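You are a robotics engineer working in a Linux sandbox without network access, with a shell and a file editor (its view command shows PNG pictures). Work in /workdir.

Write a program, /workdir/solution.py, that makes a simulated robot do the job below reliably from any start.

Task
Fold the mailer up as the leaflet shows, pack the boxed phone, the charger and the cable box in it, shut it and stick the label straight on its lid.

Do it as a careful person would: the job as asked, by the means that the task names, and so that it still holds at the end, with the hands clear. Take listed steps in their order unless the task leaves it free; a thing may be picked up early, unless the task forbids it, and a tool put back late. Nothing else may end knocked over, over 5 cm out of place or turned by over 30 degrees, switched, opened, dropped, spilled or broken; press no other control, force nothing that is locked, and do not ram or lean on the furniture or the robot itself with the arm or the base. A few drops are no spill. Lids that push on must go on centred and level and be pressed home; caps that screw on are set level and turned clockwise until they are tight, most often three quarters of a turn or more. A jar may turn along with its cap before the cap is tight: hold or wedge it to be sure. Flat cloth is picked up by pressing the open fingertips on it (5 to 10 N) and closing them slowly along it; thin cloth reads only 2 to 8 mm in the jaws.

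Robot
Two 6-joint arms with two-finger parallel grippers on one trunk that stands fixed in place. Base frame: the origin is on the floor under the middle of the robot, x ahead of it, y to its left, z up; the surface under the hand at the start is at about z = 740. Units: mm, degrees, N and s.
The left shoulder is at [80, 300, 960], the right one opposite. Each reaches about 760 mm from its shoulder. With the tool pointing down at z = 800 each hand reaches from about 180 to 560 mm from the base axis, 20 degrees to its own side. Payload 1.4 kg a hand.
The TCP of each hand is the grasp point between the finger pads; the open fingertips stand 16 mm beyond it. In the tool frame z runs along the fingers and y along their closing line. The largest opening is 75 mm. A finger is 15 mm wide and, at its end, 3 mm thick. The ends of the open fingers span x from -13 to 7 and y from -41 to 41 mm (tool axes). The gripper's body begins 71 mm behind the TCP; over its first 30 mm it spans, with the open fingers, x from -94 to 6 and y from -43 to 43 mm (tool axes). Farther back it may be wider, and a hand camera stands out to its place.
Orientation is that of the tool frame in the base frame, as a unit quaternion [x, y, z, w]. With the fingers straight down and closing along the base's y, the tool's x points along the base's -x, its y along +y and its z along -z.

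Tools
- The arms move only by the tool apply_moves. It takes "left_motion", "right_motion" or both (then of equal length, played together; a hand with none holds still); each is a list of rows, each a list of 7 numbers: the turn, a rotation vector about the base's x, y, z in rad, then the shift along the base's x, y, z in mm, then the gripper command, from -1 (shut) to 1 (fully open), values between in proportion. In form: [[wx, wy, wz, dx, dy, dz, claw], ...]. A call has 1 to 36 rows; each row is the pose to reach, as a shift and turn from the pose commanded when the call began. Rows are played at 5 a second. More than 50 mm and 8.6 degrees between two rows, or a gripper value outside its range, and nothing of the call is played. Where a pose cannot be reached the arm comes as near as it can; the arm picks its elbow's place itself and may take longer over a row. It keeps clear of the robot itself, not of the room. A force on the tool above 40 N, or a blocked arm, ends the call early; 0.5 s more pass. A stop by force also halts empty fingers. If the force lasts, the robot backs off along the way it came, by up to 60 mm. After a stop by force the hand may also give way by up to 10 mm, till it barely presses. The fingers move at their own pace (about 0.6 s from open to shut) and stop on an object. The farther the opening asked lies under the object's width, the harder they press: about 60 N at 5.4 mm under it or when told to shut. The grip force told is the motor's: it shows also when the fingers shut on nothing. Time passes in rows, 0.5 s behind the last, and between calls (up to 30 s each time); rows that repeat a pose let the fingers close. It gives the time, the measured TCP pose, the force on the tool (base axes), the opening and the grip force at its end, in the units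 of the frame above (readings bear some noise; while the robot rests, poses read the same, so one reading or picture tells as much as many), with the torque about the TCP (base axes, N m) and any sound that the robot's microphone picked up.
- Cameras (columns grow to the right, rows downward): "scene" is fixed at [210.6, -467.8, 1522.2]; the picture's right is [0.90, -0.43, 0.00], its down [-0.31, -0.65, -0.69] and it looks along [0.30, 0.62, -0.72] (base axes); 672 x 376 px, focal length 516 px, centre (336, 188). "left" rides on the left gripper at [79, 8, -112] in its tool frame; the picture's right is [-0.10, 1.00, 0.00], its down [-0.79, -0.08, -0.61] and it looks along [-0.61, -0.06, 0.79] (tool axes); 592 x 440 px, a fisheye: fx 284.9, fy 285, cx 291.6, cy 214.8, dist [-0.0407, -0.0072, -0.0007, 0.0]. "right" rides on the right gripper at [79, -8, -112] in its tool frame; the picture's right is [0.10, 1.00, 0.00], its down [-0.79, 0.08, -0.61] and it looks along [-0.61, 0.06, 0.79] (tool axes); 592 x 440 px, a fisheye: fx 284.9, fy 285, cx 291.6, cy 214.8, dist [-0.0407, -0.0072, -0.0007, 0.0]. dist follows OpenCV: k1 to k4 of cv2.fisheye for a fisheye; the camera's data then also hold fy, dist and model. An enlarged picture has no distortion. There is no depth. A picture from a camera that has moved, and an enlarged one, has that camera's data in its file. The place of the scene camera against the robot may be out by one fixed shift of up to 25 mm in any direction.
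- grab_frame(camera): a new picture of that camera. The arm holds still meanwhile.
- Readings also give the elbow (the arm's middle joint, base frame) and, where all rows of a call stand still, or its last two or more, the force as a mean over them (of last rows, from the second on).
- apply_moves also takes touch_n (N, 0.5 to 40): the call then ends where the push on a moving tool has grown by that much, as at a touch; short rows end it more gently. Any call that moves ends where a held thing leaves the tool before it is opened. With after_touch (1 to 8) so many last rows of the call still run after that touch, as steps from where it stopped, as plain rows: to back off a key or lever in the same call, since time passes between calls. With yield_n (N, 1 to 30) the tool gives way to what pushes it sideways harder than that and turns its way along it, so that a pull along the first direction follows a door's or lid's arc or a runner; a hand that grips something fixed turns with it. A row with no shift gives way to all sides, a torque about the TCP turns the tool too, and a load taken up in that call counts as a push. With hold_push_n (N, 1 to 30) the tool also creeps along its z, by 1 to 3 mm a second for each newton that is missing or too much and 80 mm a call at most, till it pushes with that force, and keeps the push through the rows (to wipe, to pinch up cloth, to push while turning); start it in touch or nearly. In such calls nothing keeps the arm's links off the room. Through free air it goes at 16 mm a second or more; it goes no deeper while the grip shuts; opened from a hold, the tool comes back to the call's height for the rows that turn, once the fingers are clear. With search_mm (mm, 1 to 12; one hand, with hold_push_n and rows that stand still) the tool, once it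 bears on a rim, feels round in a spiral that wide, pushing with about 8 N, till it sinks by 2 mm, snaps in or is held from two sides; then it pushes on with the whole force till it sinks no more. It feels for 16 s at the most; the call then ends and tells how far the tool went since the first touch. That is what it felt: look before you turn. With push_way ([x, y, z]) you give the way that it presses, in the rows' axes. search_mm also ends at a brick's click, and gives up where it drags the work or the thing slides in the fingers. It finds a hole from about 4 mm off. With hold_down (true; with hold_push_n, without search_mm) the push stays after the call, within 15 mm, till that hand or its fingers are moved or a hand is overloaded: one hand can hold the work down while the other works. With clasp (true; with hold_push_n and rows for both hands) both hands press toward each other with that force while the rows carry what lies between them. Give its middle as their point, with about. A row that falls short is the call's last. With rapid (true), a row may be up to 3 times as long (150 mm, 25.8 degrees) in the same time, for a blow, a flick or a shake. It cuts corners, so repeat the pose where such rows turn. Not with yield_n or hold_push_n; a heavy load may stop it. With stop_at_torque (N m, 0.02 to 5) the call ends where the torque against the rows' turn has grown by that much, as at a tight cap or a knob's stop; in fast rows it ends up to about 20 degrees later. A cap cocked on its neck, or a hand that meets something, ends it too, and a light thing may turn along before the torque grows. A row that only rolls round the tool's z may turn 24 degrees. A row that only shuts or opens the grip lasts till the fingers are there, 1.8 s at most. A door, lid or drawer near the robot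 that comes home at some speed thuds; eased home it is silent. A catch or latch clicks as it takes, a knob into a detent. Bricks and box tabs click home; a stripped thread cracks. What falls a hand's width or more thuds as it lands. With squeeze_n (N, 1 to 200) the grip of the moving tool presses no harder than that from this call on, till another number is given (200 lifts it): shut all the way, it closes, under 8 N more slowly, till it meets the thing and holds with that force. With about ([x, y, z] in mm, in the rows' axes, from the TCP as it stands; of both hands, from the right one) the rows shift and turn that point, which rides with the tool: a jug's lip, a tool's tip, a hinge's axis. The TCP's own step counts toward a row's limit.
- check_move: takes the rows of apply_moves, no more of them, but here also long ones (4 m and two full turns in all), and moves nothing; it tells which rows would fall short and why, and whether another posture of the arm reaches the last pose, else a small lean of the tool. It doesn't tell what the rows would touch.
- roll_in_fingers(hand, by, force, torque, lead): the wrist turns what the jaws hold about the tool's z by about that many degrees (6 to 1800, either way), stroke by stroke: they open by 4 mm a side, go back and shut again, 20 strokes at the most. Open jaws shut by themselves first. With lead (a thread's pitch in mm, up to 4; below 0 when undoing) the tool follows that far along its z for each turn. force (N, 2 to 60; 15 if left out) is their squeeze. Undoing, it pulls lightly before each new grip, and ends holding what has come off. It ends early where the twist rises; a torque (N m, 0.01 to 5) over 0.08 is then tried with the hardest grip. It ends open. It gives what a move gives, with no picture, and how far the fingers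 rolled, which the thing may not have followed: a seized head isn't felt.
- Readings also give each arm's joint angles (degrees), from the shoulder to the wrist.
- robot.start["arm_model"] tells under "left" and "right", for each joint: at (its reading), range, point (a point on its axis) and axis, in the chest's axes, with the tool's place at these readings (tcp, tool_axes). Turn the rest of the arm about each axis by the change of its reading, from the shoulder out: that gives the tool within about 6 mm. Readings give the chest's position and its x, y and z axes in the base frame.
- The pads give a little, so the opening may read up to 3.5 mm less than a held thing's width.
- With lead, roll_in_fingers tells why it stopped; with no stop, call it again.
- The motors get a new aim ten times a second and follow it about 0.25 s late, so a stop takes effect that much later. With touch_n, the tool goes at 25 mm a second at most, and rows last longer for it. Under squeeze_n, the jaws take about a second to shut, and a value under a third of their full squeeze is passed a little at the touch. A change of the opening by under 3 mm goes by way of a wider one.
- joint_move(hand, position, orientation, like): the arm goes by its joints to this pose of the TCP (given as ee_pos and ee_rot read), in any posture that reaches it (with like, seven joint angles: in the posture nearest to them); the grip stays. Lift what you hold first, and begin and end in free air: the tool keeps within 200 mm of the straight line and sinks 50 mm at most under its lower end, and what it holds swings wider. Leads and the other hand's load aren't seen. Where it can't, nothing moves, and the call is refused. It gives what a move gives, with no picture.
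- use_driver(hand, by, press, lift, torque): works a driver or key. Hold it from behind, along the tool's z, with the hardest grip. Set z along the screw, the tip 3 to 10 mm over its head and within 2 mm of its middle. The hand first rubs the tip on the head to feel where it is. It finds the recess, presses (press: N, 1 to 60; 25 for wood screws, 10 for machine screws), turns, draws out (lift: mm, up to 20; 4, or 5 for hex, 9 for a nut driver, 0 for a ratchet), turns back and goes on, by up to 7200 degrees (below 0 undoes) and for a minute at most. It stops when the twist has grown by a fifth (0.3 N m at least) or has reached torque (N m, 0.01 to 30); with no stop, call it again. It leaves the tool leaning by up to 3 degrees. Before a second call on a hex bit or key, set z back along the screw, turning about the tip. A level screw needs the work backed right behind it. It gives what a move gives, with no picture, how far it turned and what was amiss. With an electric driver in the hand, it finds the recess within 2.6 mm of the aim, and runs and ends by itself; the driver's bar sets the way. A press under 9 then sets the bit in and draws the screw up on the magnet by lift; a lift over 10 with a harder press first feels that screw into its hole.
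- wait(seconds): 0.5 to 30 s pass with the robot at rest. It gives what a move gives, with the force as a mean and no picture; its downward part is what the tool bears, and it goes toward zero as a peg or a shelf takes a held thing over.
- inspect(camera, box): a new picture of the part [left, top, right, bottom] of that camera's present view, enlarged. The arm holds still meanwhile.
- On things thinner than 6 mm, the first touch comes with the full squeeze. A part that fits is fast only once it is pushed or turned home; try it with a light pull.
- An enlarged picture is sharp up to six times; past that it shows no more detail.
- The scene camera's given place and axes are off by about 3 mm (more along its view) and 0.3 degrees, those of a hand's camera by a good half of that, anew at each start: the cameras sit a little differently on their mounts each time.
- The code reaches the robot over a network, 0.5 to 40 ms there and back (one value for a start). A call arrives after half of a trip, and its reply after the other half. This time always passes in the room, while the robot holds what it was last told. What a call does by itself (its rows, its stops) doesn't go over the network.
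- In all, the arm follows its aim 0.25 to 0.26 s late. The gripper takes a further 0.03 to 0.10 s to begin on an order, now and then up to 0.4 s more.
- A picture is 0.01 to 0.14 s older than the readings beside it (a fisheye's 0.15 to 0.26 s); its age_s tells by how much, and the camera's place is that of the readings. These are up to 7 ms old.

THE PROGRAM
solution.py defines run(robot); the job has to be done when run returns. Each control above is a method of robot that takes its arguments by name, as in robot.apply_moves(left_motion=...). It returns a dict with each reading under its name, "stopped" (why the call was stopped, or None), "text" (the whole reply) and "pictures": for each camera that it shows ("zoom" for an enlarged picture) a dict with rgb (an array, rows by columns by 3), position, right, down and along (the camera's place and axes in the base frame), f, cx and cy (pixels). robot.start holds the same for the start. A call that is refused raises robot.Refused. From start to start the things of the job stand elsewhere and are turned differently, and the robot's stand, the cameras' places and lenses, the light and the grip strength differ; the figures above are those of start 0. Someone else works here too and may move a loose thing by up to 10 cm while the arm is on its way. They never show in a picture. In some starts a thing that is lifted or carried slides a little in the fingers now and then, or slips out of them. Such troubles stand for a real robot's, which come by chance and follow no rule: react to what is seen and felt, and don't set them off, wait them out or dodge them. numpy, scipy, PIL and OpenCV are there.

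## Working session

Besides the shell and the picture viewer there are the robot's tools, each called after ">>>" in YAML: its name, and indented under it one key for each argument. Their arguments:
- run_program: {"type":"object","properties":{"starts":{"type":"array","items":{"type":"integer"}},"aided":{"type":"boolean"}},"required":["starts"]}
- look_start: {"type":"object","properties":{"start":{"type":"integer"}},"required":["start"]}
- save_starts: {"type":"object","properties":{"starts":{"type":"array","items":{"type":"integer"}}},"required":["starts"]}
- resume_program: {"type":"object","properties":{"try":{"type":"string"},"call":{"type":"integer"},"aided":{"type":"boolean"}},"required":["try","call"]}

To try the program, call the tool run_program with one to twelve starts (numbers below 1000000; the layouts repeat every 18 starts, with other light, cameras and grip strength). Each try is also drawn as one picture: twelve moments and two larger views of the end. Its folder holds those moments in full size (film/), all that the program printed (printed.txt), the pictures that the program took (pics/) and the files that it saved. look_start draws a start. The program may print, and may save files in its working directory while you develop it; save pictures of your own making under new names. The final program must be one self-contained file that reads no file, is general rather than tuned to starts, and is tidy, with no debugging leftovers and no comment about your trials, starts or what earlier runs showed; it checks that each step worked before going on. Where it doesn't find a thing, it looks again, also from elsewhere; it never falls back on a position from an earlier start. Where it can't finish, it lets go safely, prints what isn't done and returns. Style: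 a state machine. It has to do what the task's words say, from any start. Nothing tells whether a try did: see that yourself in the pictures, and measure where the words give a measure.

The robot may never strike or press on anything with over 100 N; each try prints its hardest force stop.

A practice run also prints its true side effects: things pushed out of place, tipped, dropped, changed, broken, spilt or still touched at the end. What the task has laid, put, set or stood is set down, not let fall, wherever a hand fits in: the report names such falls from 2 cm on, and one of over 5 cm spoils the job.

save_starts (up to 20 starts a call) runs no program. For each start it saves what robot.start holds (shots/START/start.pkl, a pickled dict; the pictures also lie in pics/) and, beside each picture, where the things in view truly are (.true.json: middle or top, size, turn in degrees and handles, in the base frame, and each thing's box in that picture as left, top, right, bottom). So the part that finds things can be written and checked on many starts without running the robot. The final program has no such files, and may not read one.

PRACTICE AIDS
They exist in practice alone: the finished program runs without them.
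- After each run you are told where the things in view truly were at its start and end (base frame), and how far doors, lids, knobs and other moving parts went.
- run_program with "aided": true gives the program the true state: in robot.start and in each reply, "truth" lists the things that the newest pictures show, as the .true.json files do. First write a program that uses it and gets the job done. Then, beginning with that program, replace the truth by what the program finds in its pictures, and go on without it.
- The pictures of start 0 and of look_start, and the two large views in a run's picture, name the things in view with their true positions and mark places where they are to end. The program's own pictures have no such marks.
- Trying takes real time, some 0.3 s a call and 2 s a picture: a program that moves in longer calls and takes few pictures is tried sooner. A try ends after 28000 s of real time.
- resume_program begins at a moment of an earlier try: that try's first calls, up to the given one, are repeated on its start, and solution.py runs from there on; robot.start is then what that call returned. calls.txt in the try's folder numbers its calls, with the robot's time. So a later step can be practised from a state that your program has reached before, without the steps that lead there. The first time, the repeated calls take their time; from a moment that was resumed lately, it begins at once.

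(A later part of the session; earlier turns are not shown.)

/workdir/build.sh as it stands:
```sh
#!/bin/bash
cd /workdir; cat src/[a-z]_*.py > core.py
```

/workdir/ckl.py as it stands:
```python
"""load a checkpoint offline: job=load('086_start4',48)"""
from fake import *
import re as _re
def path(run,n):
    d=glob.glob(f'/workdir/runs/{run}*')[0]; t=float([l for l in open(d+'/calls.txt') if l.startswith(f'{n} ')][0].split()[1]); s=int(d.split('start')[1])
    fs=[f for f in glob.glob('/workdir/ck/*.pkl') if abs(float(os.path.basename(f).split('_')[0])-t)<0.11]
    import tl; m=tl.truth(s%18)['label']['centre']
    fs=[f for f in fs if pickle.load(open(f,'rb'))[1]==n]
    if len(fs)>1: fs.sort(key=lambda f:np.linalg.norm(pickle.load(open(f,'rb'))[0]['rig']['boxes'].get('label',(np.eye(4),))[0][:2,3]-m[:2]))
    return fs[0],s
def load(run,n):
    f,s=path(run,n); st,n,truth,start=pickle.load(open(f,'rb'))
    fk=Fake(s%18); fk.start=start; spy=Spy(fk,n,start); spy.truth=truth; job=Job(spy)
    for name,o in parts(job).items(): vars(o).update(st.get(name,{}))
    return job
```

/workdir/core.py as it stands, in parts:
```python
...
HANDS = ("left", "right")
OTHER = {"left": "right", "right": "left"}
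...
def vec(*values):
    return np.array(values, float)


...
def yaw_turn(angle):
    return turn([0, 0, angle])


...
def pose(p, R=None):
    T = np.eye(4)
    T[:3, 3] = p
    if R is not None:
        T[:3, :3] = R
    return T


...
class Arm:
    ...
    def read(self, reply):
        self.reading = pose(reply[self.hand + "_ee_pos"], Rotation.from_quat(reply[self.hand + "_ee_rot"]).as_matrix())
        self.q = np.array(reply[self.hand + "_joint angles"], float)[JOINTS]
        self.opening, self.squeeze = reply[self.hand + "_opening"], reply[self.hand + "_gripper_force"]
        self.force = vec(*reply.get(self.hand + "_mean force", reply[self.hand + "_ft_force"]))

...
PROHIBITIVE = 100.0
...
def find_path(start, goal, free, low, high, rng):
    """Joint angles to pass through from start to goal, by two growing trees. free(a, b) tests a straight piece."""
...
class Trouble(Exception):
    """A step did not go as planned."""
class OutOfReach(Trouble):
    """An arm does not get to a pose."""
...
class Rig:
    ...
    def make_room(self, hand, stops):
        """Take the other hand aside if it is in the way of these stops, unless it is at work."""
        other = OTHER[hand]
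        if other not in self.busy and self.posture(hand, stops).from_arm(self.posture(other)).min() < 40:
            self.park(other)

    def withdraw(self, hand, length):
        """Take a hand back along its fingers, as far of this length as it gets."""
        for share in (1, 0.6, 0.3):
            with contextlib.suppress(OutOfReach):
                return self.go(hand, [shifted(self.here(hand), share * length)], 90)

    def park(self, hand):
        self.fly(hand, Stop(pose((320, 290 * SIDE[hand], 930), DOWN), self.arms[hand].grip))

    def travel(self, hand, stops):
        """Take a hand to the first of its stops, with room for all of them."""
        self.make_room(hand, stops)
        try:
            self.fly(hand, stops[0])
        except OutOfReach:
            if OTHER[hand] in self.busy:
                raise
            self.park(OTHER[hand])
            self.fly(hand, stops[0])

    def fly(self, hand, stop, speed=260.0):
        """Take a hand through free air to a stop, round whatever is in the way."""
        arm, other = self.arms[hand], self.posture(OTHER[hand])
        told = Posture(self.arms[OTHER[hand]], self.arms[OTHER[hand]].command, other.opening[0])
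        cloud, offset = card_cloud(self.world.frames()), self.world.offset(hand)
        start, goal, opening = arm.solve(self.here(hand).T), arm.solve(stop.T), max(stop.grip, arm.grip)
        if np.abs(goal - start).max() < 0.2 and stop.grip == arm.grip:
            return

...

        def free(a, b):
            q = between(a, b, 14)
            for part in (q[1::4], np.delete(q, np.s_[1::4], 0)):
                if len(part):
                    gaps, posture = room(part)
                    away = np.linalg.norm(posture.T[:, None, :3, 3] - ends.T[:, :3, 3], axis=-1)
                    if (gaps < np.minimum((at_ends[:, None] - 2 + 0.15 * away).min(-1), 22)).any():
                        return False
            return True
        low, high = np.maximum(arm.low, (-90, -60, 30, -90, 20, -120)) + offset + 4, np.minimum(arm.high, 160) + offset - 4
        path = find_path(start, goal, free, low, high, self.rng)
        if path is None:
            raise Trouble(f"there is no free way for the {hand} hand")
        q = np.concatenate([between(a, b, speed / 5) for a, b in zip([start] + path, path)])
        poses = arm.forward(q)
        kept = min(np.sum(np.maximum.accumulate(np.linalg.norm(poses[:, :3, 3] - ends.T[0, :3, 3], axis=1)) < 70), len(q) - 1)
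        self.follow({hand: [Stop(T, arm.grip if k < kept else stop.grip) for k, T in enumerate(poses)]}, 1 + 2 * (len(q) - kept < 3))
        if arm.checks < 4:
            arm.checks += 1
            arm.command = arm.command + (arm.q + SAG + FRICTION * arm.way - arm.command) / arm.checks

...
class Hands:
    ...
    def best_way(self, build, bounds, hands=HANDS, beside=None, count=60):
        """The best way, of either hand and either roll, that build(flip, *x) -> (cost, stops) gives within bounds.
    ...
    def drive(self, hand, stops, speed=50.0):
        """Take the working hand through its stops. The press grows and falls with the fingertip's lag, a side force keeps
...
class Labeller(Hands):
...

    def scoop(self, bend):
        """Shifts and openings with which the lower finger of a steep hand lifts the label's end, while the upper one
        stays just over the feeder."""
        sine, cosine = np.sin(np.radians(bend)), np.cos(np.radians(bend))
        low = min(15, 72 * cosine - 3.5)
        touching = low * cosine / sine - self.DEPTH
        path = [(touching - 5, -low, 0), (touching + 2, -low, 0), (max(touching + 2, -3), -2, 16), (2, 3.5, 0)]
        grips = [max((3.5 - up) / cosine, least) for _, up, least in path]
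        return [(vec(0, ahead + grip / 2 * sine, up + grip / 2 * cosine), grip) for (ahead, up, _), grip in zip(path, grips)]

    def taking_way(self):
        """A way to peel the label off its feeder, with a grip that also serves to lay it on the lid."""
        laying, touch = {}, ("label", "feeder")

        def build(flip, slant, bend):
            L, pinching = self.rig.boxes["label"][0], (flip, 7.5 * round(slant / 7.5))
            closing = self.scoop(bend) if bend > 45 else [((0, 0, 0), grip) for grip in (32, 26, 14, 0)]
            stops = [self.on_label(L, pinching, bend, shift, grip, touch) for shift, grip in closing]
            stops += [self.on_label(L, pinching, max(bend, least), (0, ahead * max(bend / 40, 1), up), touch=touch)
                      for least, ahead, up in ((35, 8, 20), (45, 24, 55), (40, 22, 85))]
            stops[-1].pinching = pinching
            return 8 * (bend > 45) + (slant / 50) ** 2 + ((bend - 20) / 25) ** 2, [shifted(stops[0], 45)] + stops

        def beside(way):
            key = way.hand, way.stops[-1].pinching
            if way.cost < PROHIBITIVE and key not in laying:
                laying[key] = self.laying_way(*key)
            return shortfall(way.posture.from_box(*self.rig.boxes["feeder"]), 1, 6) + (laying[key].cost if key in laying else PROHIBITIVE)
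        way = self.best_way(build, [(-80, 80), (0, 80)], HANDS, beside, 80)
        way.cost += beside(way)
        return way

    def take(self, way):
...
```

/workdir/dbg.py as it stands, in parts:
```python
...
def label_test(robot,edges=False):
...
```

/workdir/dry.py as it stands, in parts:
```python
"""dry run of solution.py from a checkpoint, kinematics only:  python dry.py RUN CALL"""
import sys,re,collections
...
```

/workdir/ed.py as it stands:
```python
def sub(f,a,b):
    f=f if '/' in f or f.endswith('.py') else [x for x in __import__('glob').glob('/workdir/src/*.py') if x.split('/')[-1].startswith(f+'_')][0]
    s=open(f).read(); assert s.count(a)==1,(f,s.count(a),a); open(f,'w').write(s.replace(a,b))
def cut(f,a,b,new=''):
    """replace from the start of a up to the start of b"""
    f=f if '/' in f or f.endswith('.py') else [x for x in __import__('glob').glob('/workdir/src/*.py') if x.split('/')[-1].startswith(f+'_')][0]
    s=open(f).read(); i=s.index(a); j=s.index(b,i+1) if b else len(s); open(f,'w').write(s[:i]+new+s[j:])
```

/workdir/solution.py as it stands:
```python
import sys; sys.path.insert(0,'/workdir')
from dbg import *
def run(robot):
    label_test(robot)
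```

```bash
cd /workdir && python - <<'EOF'
from ed import *
sub('j','def scoop(self, bend):','def scoop(self, slant, bend):')
sub('j','self.scoop(bend) if','self.scoop(slant, bend) if')
sub('j','''        return [(vec(0, ahead + grip / 2 * sine, up + grip / 2 * cosine), grip) for''','''        corner = 5 * abs(np.sin(np.radians(slant))) * sine
        return [(vec(0, ahead + grip / 2 * sine, up + grip / 2 * cosine + corner), grip) for''')
sub('j','''        way = self.best_way(build, [(-80, 80), (0, 80)], HANDS, beside, 80)
        way.cost += beside(way)
        return way
''','''        for bends in ((0, 45), (46, 80)):
            way = self.best_way(build, [(-80, 80), bends], HANDS, beside, 60)
            way.cost += beside(way)
            if way.cost < PROHIBITIVE:
                break
        return way
''')
sub('j','self.rig.boxes["feeder"]), 1, 6)','self.rig.boxes["feeder"]), 0, 6)')
s=open('solution.py').read().replace('label_test(robot)','drive(robot,5,again=4,most=1450)'); open('solution.py','w').write(s)
EOF
./build.sh; export OMP_NUM_THREADS=1; cat > t_c.py <<'EOF'
from ckl import *
for run in ('094_start12','094_start14','094_start9','093_start3','093_start4'):
  job=load(run,21); lb=job.labeller; rig=job.rig; w=job.world; lb.place=lambda yaw=0: pose(vec(445,20,800),yaw_turn(yaw-90))
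  for k in range(2): rig.known.clear(); way=lb.taking_way(); print(run,way.hand,round(way.cost),way.stops[-1].pinching,round(way.stops[1].grip))
EOF
python t_c.py; cat fake.py | head -50; cat t_job.py
```

```text
094_start12 left 19 (1, 67.5) 65
094_start12 left 19 (1, 67.5) 70
094_start14 right 52 (-1, 30.0) 72
094_start14 right 52 (-1, 30.0) 72
094_start9 right 45 (1, 7.5) 72
094_start9 right 45 (1, 0.0) 72
093_start3 right 19 (-1, 22.5) 72
093_start3 left 20 (1, 67.5) 69
093_start4 right 31 (1, 15.0) 32
093_start4 right 31 (1, 15.0) 32
from dbg import *
import tl
class Fake:
    class Refused(Exception): pass
    def __init__(s,n): s.start=tl.start(n)
def fake_job(n,M=None):
    job=Job(Spy(Fake(n))); rig=job.rig; T=tl.truth(n); m=T['mailer']; rig.world.x[30:33]=[m['yaw'],*m['centre'][:2]]
    truth_boxes(rig,T)
    if M is not None: rig.world.x[30:33]=M
    def send(rows,options):
        rig.rows=getattr(rig,'rows',0)+len(rows)+2.5
        for h,(c,g,way) in rows[-1].items():
            a=rig.arms[h]; a.command,a.grip,a.way,a.opening=c,g,way,g; a.q=c-SAG-FRICTION*way; a.reading=a.forward(a.q)
    rig.send=send
    return job
def desc(w,way):
    M=inverse(w.mailer); out=[]
    for T in way.posture.T[[1,-1]]:
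        L=M@T; b=-L[:3,2]; out.append(f'tip{apply(L,TIP)} az{heading(b):.0f} tilt{np.degrees(np.arccos(b[2])):.0f} x{L[:3,0]}')
    return f'{way.hand} {way.cost:.1f} '+' -> '.join(out)
"""kinematic run of the whole state machine on layouts: python t_job.py 0,1,2 [last state]"""
from fake import *
import sys,traceback
ROOMS=pickle.load(open('rooms.pkl','rb'))
def sim_job(n):
    job=fake_job(n); rig=job.rig; w=job.world; e=job.eyes; flat=card_cloud(w.frames())
    e.table_edges=(flat[:,0].min()+8,max(rig.boxes[g][0][1,3] for g in GOODS)+50)
    if n in ROOMS: _,boxes,rig.clutter,e.table_edges=ROOMS[n]; rig.boxes['leaflet']=boxes['leaflet']
    else: rig.boxes['leaflet']=pose(vec(flat[:,0].max()+35,0,740),turn([0,-50,0]))@pose((190,0,-30)),vec(190,210,30)
    job.done.add('survey'); e.track=lambda *a,**k:None; rig.view=rig.close_up=lambda *a,**k:1; rig.settle=lambda *a,**k:0; rig.take=lambda r:None
    rig.robot.r.wait=lambda **k:{'text':'','stopped':None}; e.find_good=e.find_label=lambda *a,**k:True; e.held_label=lambda v,L:L; e.held_good=lambda v,n,G:G; e.gauge_height=lambda *a:0; e.spot=lambda *a,**k:job.labeller.place(1)
    take=job.packer.take
    def tk(way,name):
        rig.width=2*HALF_SIZE[name][0]; take(way,name); rig.width=0
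    job.packer.take=tk
    def send(rows,options):
        rig.rows=getattr(rig,'rows',0)+len(rows)+2.5
        for h,(c,g,way) in rows[-1].items():
            a=rig.arms[h]; a.command,a.grip,a.way,a.opening,a.squeeze=c,g,way,max(g,3*(h in rig.busy or g==0 and a.opening>2),getattr(rig,'width',0),2*a.load[1][0] if a.load else 0),10
            a.q=(a.solve(rig.goal[h].T)-w.offset(h)+LASH*way) if rig.goal[h] else c-SAG-FRICTION*way; a.reading=a.forward(a.q)
        rig.heard='click'
    rig.send=send
    for h in sorted(HANDS,key=lambda h:SIDE[h]*w.tool(h)[1,3]): rig.park(h)
    return job
def one(n):
    sys.stdout=open('/dev/null','w')
    job=sim_job(n); w=job.world; out=[f'{n}:{w.place.astype(int)}']; real=job.step; slide=job.mover.slide; T0=time.process_time()
    if os.environ.get('FOLDED'):
        w.x[30:33]=-90,380,np.clip(w.place[2],-60,60); job.done|={'L','R'}
        for k,v in dict(front=88,back=88,lid=-15,flap=9).items(): w.expect(k,v,1)
        for e in SIGN:
            for k,v in (('outer',90),('top',80),('inner',100),('front ear',88),('back ear',88)): w.expect(k+e,v,1)
    def sl(route):
        slide(route); m=job.mover; P=card_cloud(w.frames()); P=P[P[:,2]<770]
        out.append(f'>{np.array([wrap(w.place[0]),*w.place[1:]]).astype(int)}'+''.join(f'!{g[:3]}' for g in GOODS if g not in job.done and any(box_distance(apply(inverse(job.rig.boxes[g][0]),card_cloud(w.frames(place=tuple(p)))),0,job.rig.boxes[g][1]).min()<1 for p in route[:14])))
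    job.mover.slide=sl
    def step(*s):
        t=time.process_time(); job.now=s; getattr(job,s[0])(*s[1:]); s[0]=='look' or out.append(''.join(s)+f'({time.process_time()-t:.0f})')
        if len(sys.argv)>2 and s[0]==sys.argv[2]: raise KeyboardInterrupt
    job.step=step
    try: job.run()
    except KeyboardInterrupt: pass
    except Exception as x: out.append(f'FAIL {job.now} '+(str(x) if isinstance(x,Trouble) else traceback.format_exc()[-600:]))
    return ' '.join(' '.join(out).split()).replace('[ ','[')+f' cpu{time.process_time()-T0:.0f}'
if __name__=='__main__':
    from multiprocessing import Pool
    for o in Pool(2).imap(one,eval(sys.argv[1])): print(o,flush=True)
```

```bash
cd /workdir && sed -i 's/e.spot=lambda \*a,\*\*k:job.labeller.place(1)/e.gauge_label=lambda *a:0; e.spot=lambda *a,**k:job.labeller.place() if a[-1] else None/' t_job.py && export OMP_NUM_THREADS=1 && time python t_job.py "[12,17]"; cp -r src old/src_1510
```

```text
12:[-84 263 167] >[-84 248 152] lift_flap(26) raise_back(3) >[-84 383 92] lift_front(5) crimp_back(3) raise_front(5) make_sideL(22) make_sideR(19) packphone(2) packphone(0) packcharger(1) packcharger(0) packcable box(2) packcable box(2) packcable box(0) fold_wingL(4) fold_wingR(4) shut(4) take_label(4) lay_label(1) FAIL ('smooth_label',) there is no free way for the right hand cpu115
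17:[-114 272 4] lift_flap(5) raise_back(4) >[-94 377 -11] lift_front(4) crimp_back(3) raise_front(5) make_sideR(19) >[-94 377 -86] make_sideL(42) packphone(2) packphone(0) packcharger(2) packcharger(0) packcable box(3) packcable box(0) fold_wingL(4) fold_wingR(4) shut(3) take_label(9) lay_label(1) smooth_label(3) cpu119
real	2m4.592s
user	3m50.750s
sys	0m4.179s
```

```bash
cd /workdir && python - <<'EOF'
from ed import *
cut('e','        self.make_room(hand, stops)\n        try:','    def fly(','''        other = OTHER[hand]
        for aside in [[]] + [[other], [hand, other]] * (other not in self.busy):
            try:
                for each in aside:
                    self.park(each)
                self.make_room(hand, stops)
                return self.fly(hand, stops[0])
            except OutOfReach as trouble:
                last = trouble
        raise last

''')
sub('e','        def free(a, b):\n            q = between','        def free(a, b, growth):\n            q = between')
sub('e','- 2 + 0.15 * away','- 2 + growth * away')
sub('e','''        path = find_path(start, goal, free, low, high, self.rng)
        if path is None:
            raise Trouble(f"there is no free way for the {hand} hand")''','''        for growth in (0.15, 0.04):
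            if path := find_path(start, goal, lambda a, b: free(a, b, growth), low, high, self.rng):
                break
        else:
            raise OutOfReach(f"there is no free way for the {hand} hand")''')
EOF
./build.sh; export OMP_NUM_THREADS=1; time FOLDED=1 python t_job.py "[12,14]"
```

```text
12:[-84 263 167] packphone(3) packphone(0) packcharger(2) packcharger(0) packcable box(2) packcable box(2) packcable box(0) fold_wingL(4) fold_wingR(4) shut(3) take_label(3) lay_label(1) smooth_label(3) cpu29
14:[14 352 -63] packphone(2) packphone(0) packcharger(2) packcharger(0) packcable box(3) packcable box(0) fold_wingL(4) fold_wingR(4) shut(5) take_label(5) lay_label(1) smooth_label(3) cpu31
real	0m33.374s
user	0m59.211s
sys	0m1.666s
```

```bash
cd /workdir
cat solution.py
```

```text
import sys; sys.path.insert(0,'/workdir')
from dbg import *
def run(robot):
    drive(robot,5,again=4,most=1450)
```

>>> run_program:
  starts: [19,20,21,22,24,25,26,27,28,30,31,32]
  aided: true

```text
start 19: the program ran to its end; ended at 1126 s after 520 calls; force stops 0; side effects: none; picture: runs/095_start19/film.png
truly, at the start (base frame, mm): mailer middle [510.0, -60.0, 741.0], turned 84.0 degrees; boxed phone middle [361.0, 300.0, 750.0], turned -83.0 degrees; mailer inside top [506.0, -60.0, 743.0], turned 84.0 degrees; charger middle [532.0, 231.0, 753.0], turned -24.0 degrees; cable box middle [327.0, 186.0, 749.0], turned 89.0 degrees; label middle [448.0, -365.0, 815.0], turned -105.0 degrees; air blower middle [307.0, -498.0, 797.0], turned -90.0 degrees; dust brush middle [307.0, -564.0, 780.0], turned -90.0 degrees; spray bottle middle [307.0, -630.0, 796.0], turned -90.0 degrees; yellow cloth middle [439.0, -547.0, 760.0], its own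 corners [[509.0, -584.0, 749.0], [435.0, -547.0, 741.0], [380.0, -559.0, 757.0], [415.0, -488.0, 752.0]], 19% lying open; mailer right lid wing middle [350.0, 65.0, 741.0], turned to 0.0 degrees (shut 90.0, open 0.0); mailer right back ear middle [438.0, 67.0, 741.0], turned to 0.0 degrees (shut 90.0, open 0.0); label feeder middle [487.0, -376.0, 777.0], turned -105.0 degrees; mailer tuck flap middle [257.0, -32.0, 741.0], turned to -0.0 degrees (shut 90.0, open 0.0); mailer lid middle [339.0, -41.0, 741.0], turned to -0.0 degrees (shut 90.0, open 0.0); mailer back wall middle [423.0, -50.0, 741.0], turned to -0.0 degrees (shut 90.0, open 0.0)
truly, at the end (base frame, mm): mailer middle [339.0, -96.0, 742.0], turned -89.0 degrees; boxed phone middle [343.0, -101.0, 754.0], turned -180.0 degrees; mailer inside top [343.0, -96.0, 744.0], turned -89.0 degrees; charger middle [340.0, -51.0, 777.0], turned 0.0 degrees; cable box middle [342.0, -126.0, 773.0], turned 2.0 degrees; label middle [448.0, -365.0, 815.0], turned -105.0 degrees; mailer tuck flap middle [486.0, -94.0, 912.0], turned to 11.8 degrees (shut 90.0, open 0.0); mailer lid middle [441.0, -95.0, 845.0], turned to -28.9 degrees (shut 90.0, open 0.0); mailer right lid wing middle [442.0, -201.0, 846.0], turned to -0.1 degrees (shut 90.0, open 0.0); mailer left lid wing middle [440.0, 12.0, 846.0], turned to 0.2 degrees (shut 90.0, open 0.0); mailer back wall middle [402.0, -95.0, 772.0], turned to 80.2 degrees (shut 90.0, open 0.0); mailer right wall top middle [340.0, -189.0, 802.0], turned to 80.1 degrees (shut 90.0, open 0.0); mailer front wall middle [280.0, -97.0, 771.0], turned to 87.3 degrees (shut 90.0, open 0.0); mailer left wall top middle [338.0, -3.0, 802.0], turned to 80.2 degrees (shut 90.0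, open 0.0); mailer right back ear middle [423.0, -203.0, 767.0], turned to -52.5 degrees (shut 90.0, open 0.0); mailer right inner wall middle [340.0, -185.0, 773.0], turned to 99.1 degrees (shut 90.0, open 0.0)
truly, parts that move: mailer right lid wing turns from 90 (shut) to 0 (open) degrees: 0 at the start, -0.1 to 1.4 on the way, -0.1 at the end; mailer right back ear turns from 90 (shut) to 0 (open) degrees: 0 at the start, -53.9 to 0 on the way, -52.5 at the end; mailer tuck flap turns from 90 (shut) to 0 (open) degrees: -0 at the start, -0 to 54.5 on the way, 11.8 at the end; mailer lid turns from 90 (shut) to 0 (open) degrees: -0 at the start, -54.2 to 14.8 on the way, -28.9 at the end; mailer back wall turns from 90 (shut) to 0 (open) degrees: -0 at the start, -0 to 143 on the way, 80.2 at the end; mailer right inner wall turns from 90 (shut) to 0 (open) degrees: 0 at the start, -0.1 to 106.7 on the way, 99.1 at the end; mailer left lid wing turns from 90 (shut) to 0 (open) degrees: 0 at the start, 0 to 0.3 on the way, 0.2 at the end; mailer left back ear turns from 90 (shut) to 0 (open) degrees: 0 at the start, -77.7 to 0.1 on the way, -52.4 at the end
fold_wing L: the fingers have missed the mailer

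start 20: the program ran to its end; ended at 1270 s after 629 calls; force stops 0; side effects: none; picture: runs/095_start20/film.png
truly, at the start (base frame, mm): mailer middle [395.0, 84.0, 741.0], turned -125.0 degrees; boxed phone middle [358.0, 349.0, 750.0], turned -47.0 degrees; mailer inside top [398.0, 81.0, 743.0], turned -125.0 degrees; charger middle [566.0, 339.0, 753.0], turned 157.0 degrees; cable box middle [664.0, 366.0, 749.0], turned 148.0 degrees; label middle [375.0, -202.0, 815.0], turned -67.0 degrees; mailer right inner wall middle [285.0, -73.0, 741.0], turned to 0.0 degrees (shut 90.0, open 0.0); mailer right wall top middle [304.0, -47.0, 741.0], turned to 0.0 degrees (shut 90.0, open 0.0); mailer right outer wall middle [323.0, -20.0, 741.0], turned to -0.0 degrees (shut 90.0, open 0.0); mailer right front ear middle [257.0, 36.0, 741.0], turned to -0.0 degrees (shut 90.0, open 0.0); mailer left front ear middle [393.0, 230.0, 741.0], turned to -0.0 degrees (shut 90.0, open 0.0); mailer front wall middle [324.0, 133.0, 741.0], turned to 0.0 degrees (shut 90.0, open 0.0); mailer right back ear middle [397.0, -62.0, 741.0], turned to 0.0 degrees (shut 90.0, open 0.0); label feeder middle [413.0, -186.0, 777.0], turned -67.0 degrees; mailer left outer wall middle [467.0, 187.0, 741.0], turned to -0.0 degrees (shut 90.0, open 0.0); mailer left wall top middle [486.0, 214.0, 741.0], turned to 0.0 degrees (shut 90.0, open 0.0)
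truly, at the end (base frame, mm): mailer middle [404.0, 51.0, 741.0], turned -87.0 degrees; boxed phone middle [409.0, 53.0, 753.0], turned -177.0 degrees; mailer inside top [408.0, 51.0, 743.0], turned -87.0 degrees; charger middle [405.0, 106.0, 776.0], turned -176.0 degrees; cable box middle [424.0, 34.0, 772.0], turned 3.0 degrees; label middle [375.0, -202.0, 815.0], turned -67.0 degrees; mailer tuck flap middle [538.0, 58.0, 917.0], turned to 12.8 degrees (shut 90.0, open 0.0); mailer lid middle [498.0, 56.0, 847.0], turned to -28.8 degrees (shut 90.0, open 0.0); mailer right lid wing middle [503.0, -51.0, 847.0], turned to 0.1 degrees (shut 90.0, open 0.0); mailer left lid wing middle [494.0, 162.0, 847.0], turned to -1.4 degrees (shut 90.0, open 0.0); mailer back wall middle [464.0, 54.0, 771.0], turned to 84.8 degrees (shut 90.0, open 0.0); mailer right wall top middle [408.0, -42.0, 800.0], turned to 93.5 degrees (shut 90.0, open 0.0); mailer left wall top middle [399.0, 144.0, 800.0], turned to 92.1 degrees (shut 90.0, open 0.0); mailer right inner wall middle [408.0, -38.0, 771.0], turned to 85.8 degrees (shut 90.0, open 0.0); mailer right outer wall middle [408.0, -45.0, 771.0], turned to 89.4 degrees (shut 90.0, open 0.0); mailer left back ear middle [434.0, 146.0, 772.0], turned to 89.5 degrees (shut 90.0, open 0.0)
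truly, parts that move: mailer right inner wall turns from 90 (shut) to 0 (open) degrees: 0 at the start, -0.1 to 107 on the way, 85.8 at the end; mailer right wall top turns from 90 (shut) to 0 (open) degrees: 0 at the start, -0.1 to 98.5 on the way, 93.5 at the end; mailer right outer wall turns from 90 (shut) to 0 (open) degrees: -0 at the start, -1.3 to 90.4 on the way, 89.4 at the end; mailer right front ear turns from 90 (shut) to 0 (open) degrees: -0 at the start, -27.9 to 147.4 on the way, 89.5 at the end; mailer left front ear turns from 90 (shut) to 0 (open) degrees: -0 at the start, -27.9 to 146.2 on the way, 89.5 at the end; mailer front wall turns from 90 (shut) to 0 (open) degrees: 0 at the start, 0 to 148.5 on the way, 86.5 at the end; mailer right back ear turns from 90 (shut) to 0 (open) degrees: 0 at the start, -75.2 to 0.2 on the way, -62 at the end; mailer left outer wall turns from 90 (shut) to 0 (open) degrees: -0 at the start, -0 to 90.4 on the way, 89.5 at the end
fold_wing L: the fingers have missed the mailer

start 21: the program ran to its end; ended at 615 s after 317 calls; force stops 0; side effects: none; picture: runs/095_start21/film.png
truly, at the start (base frame, mm): mailer middle [318.0, 62.0, 741.0], turned -132.0 degrees; boxed phone middle [343.0, 277.0, 750.0], turned -75.0 degrees; mailer inside top [321.0, 60.0, 743.0], turned -132.0 degrees; charger middle [567.0, 153.0, 753.0], turned 17.0 degrees; cable box middle [553.0, 239.0, 749.0], turned 54.0 degrees; label middle [305.0, -404.0, 815.0], turned -71.0 degrees; mailer right back ear middle [302.0, -83.0, 741.0], turned to 0.0 degrees (shut 90.0, open 0.0); mailer right outer wall middle [233.0, -31.0, 741.0], turned to -0.0 degrees (shut 90.0, open 0.0); mailer right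 wall top middle [211.0, -55.0, 741.0], turned to 0.0 degrees (shut 90.0, open 0.0); mailer right inner wall middle [189.0, -79.0, 741.0], turned to 0.0 degrees (shut 90.0, open 0.0); mailer left front ear middle [335.0, 207.0, 741.0], turned to -0.0 degrees (shut 90.0, open 0.0); mailer back wall middle [383.0, 4.0, 741.0], turned to -0.0 degrees (shut 90.0, open 0.0); mailer right lid wing middle [374.0, -133.0, 741.0], turned to 0.0 degrees (shut 90.0, open 0.0); mailer right front ear middle [175.0, 33.0, 741.0], turned to -0.0 degrees (shut 90.0, open 0.0); mailer left outer wall middle [403.0, 155.0, 741.0], turned to -0.0 degrees (shut 90.0, open 0.0); mailer left wall top middle [425.0, 180.0, 741.0], turned to 0.0 degrees (shut 90.0, open 0.0)
truly, at the end (base frame, mm): mailer middle [411.0, 28.0, 741.0], turned -92.0 degrees; boxed phone middle [343.0, 277.0, 750.0], turned -75.0 degrees; mailer inside top [415.0, 28.0, 743.0], turned -92.0 degrees; charger middle [567.0, 153.0, 753.0], turned 17.0 degrees; cable box middle [553.0, 239.0, 749.0], turned 54.0 degrees; label middle [305.0, -404.0, 815.0], turned -71.0 degrees; mailer right inner wall middle [408.0, -80.0, 813.0], turned to 31.2 degrees (shut 90.0, open 0.0); mailer left front ear middle [352.0, 148.0, 769.0], turned to 0.3 degrees (shut 90.0, open 0.0); mailer right lid wing middle [495.0, -81.0, 852.0], turned to 0.1 degrees (shut 90.0, open 0.0); mailer right wall top middle [407.0, -103.0, 791.0], turned to 56.1 degrees (shut 90.0, open 0.0); mailer front wall middle [348.0, 30.0, 770.0], turned to 79.6 degrees (shut 90.0, open 0.0); mailer right front ear middle [371.0, -66.0, 774.0], turned to 84.2 degrees (shut 90.0, open 0.0); mailer right outer wall middle [408.0, -86.0, 765.0],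 turned to 51.9 degrees (shut 90.0, open 0.0); mailer right back ear middle [443.0, -68.0, 772.0], turned to 85.8 degrees (shut 90.0, open 0.0); mailer left outer wall middle [415.0, 154.0, 742.0], turned to 0.2 degrees (shut 90.0, open 0.0); mailer left wall top middle [415.0, 187.0, 742.0], turned to 1.0 degrees (shut 90.0, open 0.0)
truly, parts that move: mailer right back ear turns from 90 (shut) to 0 (open) degrees: 0 at the start, -41.6 to 146.2 on the way, 85.8 at the end; mailer right outer wall turns from 90 (shut) to 0 (open) degrees: -0 at the start, -0 to 90.9 on the way, 51.9 at the end; mailer right wall top turns from 90 (shut) to 0 (open) degrees: 0 at the start, 0 to 98 on the way, 56.1 at the end; mailer right inner wall turns from 90 (shut) to 0 (open) degrees: 0 at the start, 0 to 61.8 on the way, 31.2 at the end; mailer left front ear turns from 90 (shut) to 0 (open) degrees: -0 at the start, -11.4 to 0.9 on the way, 0.3 at the end; mailer back wall turns from 90 (shut) to 0 (open) degrees: -0 at the start, -0 to 152.1 on the way, 84.8 at the end; mailer right lid wing turns from 90 (shut) to 0 (open) degrees: 0 at the start, 0 to 0.2 on the way, 0.1 at the end; mailer right front ear turns from 90 (shut) to 0 (open) degrees: -0 at the start, -11.4 to 143.3 on the way, 84.2 at the end
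make_side R: beR=86 outerR=52 topR=56 innerR=31 back=85 feR=

start 22: the program ran to its end; ended at 728 s after 309 calls; force stops 0; side effects: none; picture: runs/095_start22/film.png
truly, at the start (base frame, mm): mailer middle [271.0, -47.0, 741.0], turned -96.0 degrees; boxed phone middle [274.0, 269.0, 750.0], turned 97.0 degrees; mailer inside top [275.0, -47.0, 743.0], turned -96.0 degrees; charger middle [521.0, 208.0, 753.0], turned -2.0 degrees; cable box middle [400.0, 229.0, 749.0], turned 46.0 degrees; label middle [356.0, -353.0, 815.0], turned -58.0 degrees; mailer left inner wall middle [292.0, 143.0, 741.0], turned to 0.0 degrees (shut 90.0, open 0.0); mailer left wall top middle [288.0, 111.0, 741.0], turned to 0.0 degrees (shut 90.0, open 0.0); mailer back wall middle [357.0, -56.0, 741.0], turned to -0.0 degrees (shut 90.0, open 0.0); mailer left outer wall middle [285.0, 79.0, 741.0], turned to -0.0 degrees (shut 90.0, open 0.0); mailer right back ear middle [343.0, -174.0, 741.0], turned to 0.0 degrees (shut 90.0, open 0.0); mailer right outer wall middle [257.0, -172.0, 741.0], turned to -0.0 degrees (shut 90.0, open 0.0); mailer left back ear middle [369.0, 61.0, 741.0], turned to 0.0 degrees (shut 90.0, open 0.0); mailer left front ear middle [199.0, 80.0, 741.0], turned to -0.0 degrees (shut 90.0, open 0.0); mailer right wall top middle [253.0, -205.0, 741.0], turned to 0.0 degrees (shut 90.0, open 0.0); mailer lid middle [442.0, -66.0, 741.0], turned to -0.0 degrees (shut 90.0, open 0.0)
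truly, at the end (base frame, mm): mailer middle [398.0, -23.0, 741.0], turned -80.0 degrees; boxed phone middle [274.0, 269.0, 750.0], turned 97.0 degrees; mailer inside top [402.0, -23.0, 743.0], turned -80.0 degrees; charger middle [605.0, 227.0, 753.0], turned -2.0 degrees; cable box middle [409.0, 237.0, 749.0], turned 54.0 degrees; label middle [356.0, -353.0, 815.0], turned -58.0 degrees; mailer left lid wing middle [473.0, 99.0, 848.0], turned to 0.2 degrees (shut 90.0, open 0.0); mailer tuck flap middle [532.0, 1.0, 918.0], turned to 10.6 degrees (shut 90.0, open 0.0); mailer left inner wall middle [378.0, 86.0, 816.0], turned to 24.4 degrees (shut 90.0, open 0.0); label feeder middle [391.0, -331.0, 777.0], turned -58.0 degrees; mailer lid middle [492.0, -6.0, 847.0], turned to -26.1 degrees (shut 90.0, open 0.0); mailer left back ear middle [455.0, 101.0, 767.0], turned to -42.3 degrees (shut 90.0, open 0.0); mailer left wall top middle [375.0, 106.0, 791.0], turned to 55.6 degrees (shut 90.0, open 0.0); mailer left outer wall middle [378.0, 89.0, 765.0], turned to 51.8 degrees (shut 90.0, open 0.0); mailer right front ear middle [361.0, -151.0, 770.0], turned to -0.1 degrees (shut 90.0, open 0.0); mailer left front ear middle [346.0, 65.0, 772.0], turned to 82.8 degrees (shut 90.0, open 0.0)
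truly, parts that move: mailer left inner wall turns from 90 (shut) to 0 (open) degrees: 0 at the start, -0.9 to 52.4 on the way, 24.4 at the end; mailer left wall top turns from 90 (shut) to 0 (open) degrees: 0 at the start, -1 to 98.9 on the way, 55.6 at the end; mailer back wall turns from 90 (shut) to 0 (open) degrees: -0 at the start, -0 to 162.5 on the way, 82.9 at the end; mailer left outer wall turns from 90 (shut) to 0 (open) degrees: -0 at the start, -1.2 to 90.7 on the way, 51.8 at the end; mailer right back ear turns from 90 (shut) to 0 (open) degrees: 0 at the start, -78.2 to 0.1 on the way, -41.8 at the end; mailer right outer wall turns from 90 (shut) to 0 (open) degrees: -0 at the start, -0.1 to 2.5 on the way, 0.7 at the end; mailer left back ear turns from 90 (shut) to 0 (open) degrees: 0 at the start, -78.2 to 0.1 on the way, -42.3 at the end; mailer left front ear turns from 90 (shut) to 0 (open) degrees: -0 at the start, -11.6 to 142.1 on the way, 82.8 at the end
make_side L: there is no place with room for this

start 24: the program ran to its end; ended at 1150 s after 601 calls; force stops 0; side effects: none; picture: runs/095_start24/film.png
truly, at the start (base frame, mm): mailer middle [362.0, 18.0, 741.0], turned -87.0 degrees; boxed phone middle [376.0, 323.0, 750.0], turned 114.0 degrees; mailer inside top [366.0, 18.0, 743.0], turned -87.0 degrees; charger middle [692.0, 336.0, 753.0], turned -168.0 degrees; cable box middle [553.0, 329.0, 749.0], turned -134.0 degrees; label middle [394.0, -283.0, 815.0], turned -109.0 degrees; mailer right front ear middle [283.0, -105.0, 741.0], turned to -0.0 degrees (shut 90.0, open 0.0); mailer left inner wall middle [352.0, 209.0, 741.0], turned to 0.0 degrees (shut 90.0, open 0.0); mailer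 right outer wall middle [369.0, -108.0, 741.0], turned to -0.0 degrees (shut 90.0, open 0.0); mailer right wall top middle [371.0, -141.0, 741.0], turned to 0.0 degrees (shut 90.0, open 0.0); mailer left wall top middle [353.0, 176.0, 741.0], turned to 0.0 degrees (shut 90.0, open 0.0); mailer front wall middle [276.0, 13.0, 741.0], turned to 0.0 degrees (shut 90.0, open 0.0); mailer right inner wall middle [373.0, -173.0, 741.0], turned to 0.0 degrees (shut 90.0, open 0.0); mailer left outer wall middle [355.0, 144.0, 741.0], turned to -0.0 degrees (shut 90.0, open 0.0); mailer right back ear middle [454.0, -96.0, 741.0], turned to 0.0 degrees (shut 90.0, open 0.0); mailer left back ear middle [441.0, 141.0, 741.0], turned to 0.0 degrees (shut 90.0, open 0.0)
truly, at the end (base frame, mm): mailer middle [327.0, 38.0, 741.0], turned -84.0 degrees; boxed phone middle [334.0, 40.0, 753.0], turned 6.0 degrees; mailer inside top [331.0, 38.0, 743.0], turned -84.0 degrees; charger middle [334.0, 87.0, 776.0], turned 95.0 degrees; cable box middle [340.0, 10.0, 772.0], turned -174.0 degrees; label middle [395.0, -284.0, 815.0], turned -109.0 degrees; mailer tuck flap middle [454.0, 51.0, 920.0], turned to 16.8 degrees (shut 90.0, open 0.0); mailer lid middle [418.0, 47.0, 848.0], turned to -27.9 degrees (shut 90.0, open 0.0); mailer right lid wing middle [430.0, -59.0, 848.0], turned to -0.9 degrees (shut 90.0, open 0.0); mailer left lid wing middle [407.0, 154.0, 849.0], turned to -0.2 degrees (shut 90.0, open 0.0); mailer back wall middle [387.0, 44.0, 771.0], turned to 86.1 degrees (shut 90.0, open 0.0); mailer right wall top middle [337.0, -55.0, 801.0], turned to 80.5 degrees (shut 90.0, open 0.0); mailer right back ear middle [371.0, -51.0, 771.0], turned to 89.5 degrees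 (shut 90.0, open 0.0); mailer left wall top middle [318.0, 131.0, 801.0], turned to 81.0 degrees (shut 90.0, open 0.0); mailer left back ear middle [351.0, 134.0, 771.0], turned to 89.5 degrees (shut 90.0, open 0.0); mailer right inner wall middle [337.0, -51.0, 773.0], turned to 98.7 degrees (shut 90.0, open 0.0)
truly, parts that move: mailer right front ear turns from 90 (shut) to 0 (open) degrees: -0 at the start, -12.6 to 146.3 on the way, 89.5 at the end; mailer left inner wall turns from 90 (shut) to 0 (open) degrees: 0 at the start, 0 to 107.5 on the way, 98.2 at the end; mailer right outer wall turns from 90 (shut) to 0 (open) degrees: -0 at the start, -0 to 90.5 on the way, 89.6 at the end; mailer right wall top turns from 90 (shut) to 0 (open) degrees: 0 at the start, 0 to 98.2 on the way, 80.5 at the end; mailer left wall top turns from 90 (shut) to 0 (open) degrees: 0 at the start, 0 to 98.5 on the way, 81 at the end; mailer front wall turns from 90 (shut) to 0 (open) degrees: 0 at the start, 0 to 142.4 on the way, 87.8 at the end; mailer right inner wall turns from 90 (shut) to 0 (open) degrees: 0 at the start, 0 to 110.7 on the way, 98.7 at the end; mailer left outer wall turns from 90 (shut) to 0 (open) degrees: -0 at the start, -0.1 to 90.4 on the way, 89.6 at the end
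fold_wing L: the fingers have missed the mailer

start 25: the program ran to its end; ended at 1077 s after 540 calls; force stops 0; side effects: none; picture: runs/095_start25/film.png
truly, at the start (base frame, mm): mailer middle [420.0, 78.0, 741.0], turned -104.0 degrees; boxed phone middle [340.0, 339.0, 750.0], turned -106.0 degrees; mailer inside top [424.0, 77.0, 743.0], turned -104.0 degrees; charger middle [632.0, 227.0, 753.0], turned 16.0 degrees; cable box middle [687.0, 337.0, 749.0], turned -115.0 degrees; label middle [510.0, -187.0, 815.0], turned -118.0 degrees; mailer right front ear middle [308.0, -15.0, 741.0], turned to -0.0 degrees (shut 90.0, open 0.0); mailer right wall top middle [381.0, -76.0, 741.0], turned to 0.0 degrees (shut 90.0, open 0.0); mailer right inner wall middle [373.0, -107.0, 741.0], turned to 0.0 degrees (shut 90.0, open 0.0); mailer right outer wall middle [389.0, -44.0, 741.0], turned to -0.0 degrees (shut 90.0, open 0.0); mailer left front ear middle [367.0, 214.0, 741.0], turned to -0.0 degrees (shut 90.0, open 0.0); mailer front wall middle [336.0, 100.0, 741.0], turned to 0.0 degrees (shut 90.0, open 0.0); mailer right back ear middle [474.0, -58.0, 741.0], turned to 0.0 degrees (shut 90.0, open 0.0); mailer left outer wall middle [452.0, 200.0, 741.0], turned to -0.0 degrees (shut 90.0, open 0.0); mailer left wall top middle [460.0, 232.0, 741.0], turned to 0.0 degrees (shut 90.0, open 0.0); mailer left inner wall middle [468.0, 263.0, 741.0], turned to 0.0 degrees (shut 90.0, open 0.0)
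truly, at the end (base frame, mm): mailer middle [309.0, -3.0, 742.0], turned -58.0 degrees; boxed phone middle [314.0, 0.0, 753.0], turned -149.0 degrees; mailer inside top [312.0, 0.0, 743.0], turned -58.0 degrees; charger middle [506.0, 234.0, 753.0], turned 5.0 degrees; cable box middle [687.0, 337.0, 749.0], turned -115.0 degrees; label middle [510.0, -187.0, 815.0], turned -118.0 degrees; mailer left lid wing middle [331.0, 137.0, 849.0], turned to 1.4 degrees (shut 90.0, open 0.0); mailer tuck flap middle [417.0, 65.0, 922.0], turned to 17.5 degrees (shut 90.0, open 0.0); mailer left back ear middle [323.0, 131.0, 767.0], turned to -60.3 degrees (shut 90.0, open 0.0); air blower middle [307.0, -448.0, 797.0], turned -90.0 degrees; mailer lid middle [387.0, 47.0, 848.0], turned to -23.9 degrees (shut 90.0, open 0.0); mailer right wall top middle [358.0, -82.0, 801.0], turned to 80.6 degrees (shut 90.0, open 0.0); mailer right front ear middle [330.0, -99.0, 771.0], turned to 89.5 degrees (shut 90.0, open 0.0); mailer back wall middle [360.0, 30.0, 771.0], turned to 83.2 degrees (shut 90.0, open 0.0); mailer right outer wall middle [360.0, -84.0, 771.0], turned to 89.5 degrees (shut 90.0, open 0.0); mailer right inner wall middle [356.0, -78.0, 773.0], turned to 98.7 degrees (shut 90.0, open 0.0)
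truly, parts that move: mailer right front ear turns from 90 (shut) to 0 (open) degrees: -0 at the start, -11.6 to 141.9 on the way, 89.5 at the end; mailer right wall top turns from 90 (shut) to 0 (open) degrees: 0 at the start, -0.1 to 99.9 on the way, 80.6 at the end; mailer right inner wall turns from 90 (shut) to 0 (open) degrees: 0 at the start, 0 to 110.2 on the way, 98.7 at the end; mailer right outer wall turns from 90 (shut) to 0 (open) degrees: -0 at the start, -0 to 90 on the way, 89.5 at the end; mailer left front ear turns from 90 (shut) to 0 (open) degrees: -0 at the start, -11.6 to 136.3 on the way, 89.5 at the end; mailer front wall turns from 90 (shut) to 0 (open) degrees: 0 at the start, -0.2 to 140.4 on the way, 87.3 at the end; mailer right back ear turns from 90 (shut) to 0 (open) degrees: 0 at the start, -78.6 to 0.2 on the way, -60.5 at the end; mailer left outer wall turns from 90 (shut) to 0 (open) degrees: -0 at the start, -0.1 to 90.3 on the way, 89.6 at the end
pack charger: front=87 back=83 flap=18 lid=-24 m-58,309,-3 d

start 26: the program ran to its end; ended at 1078 s after 513 calls; force stops 0; side effects: none; picture: runs/095_start26/film.png
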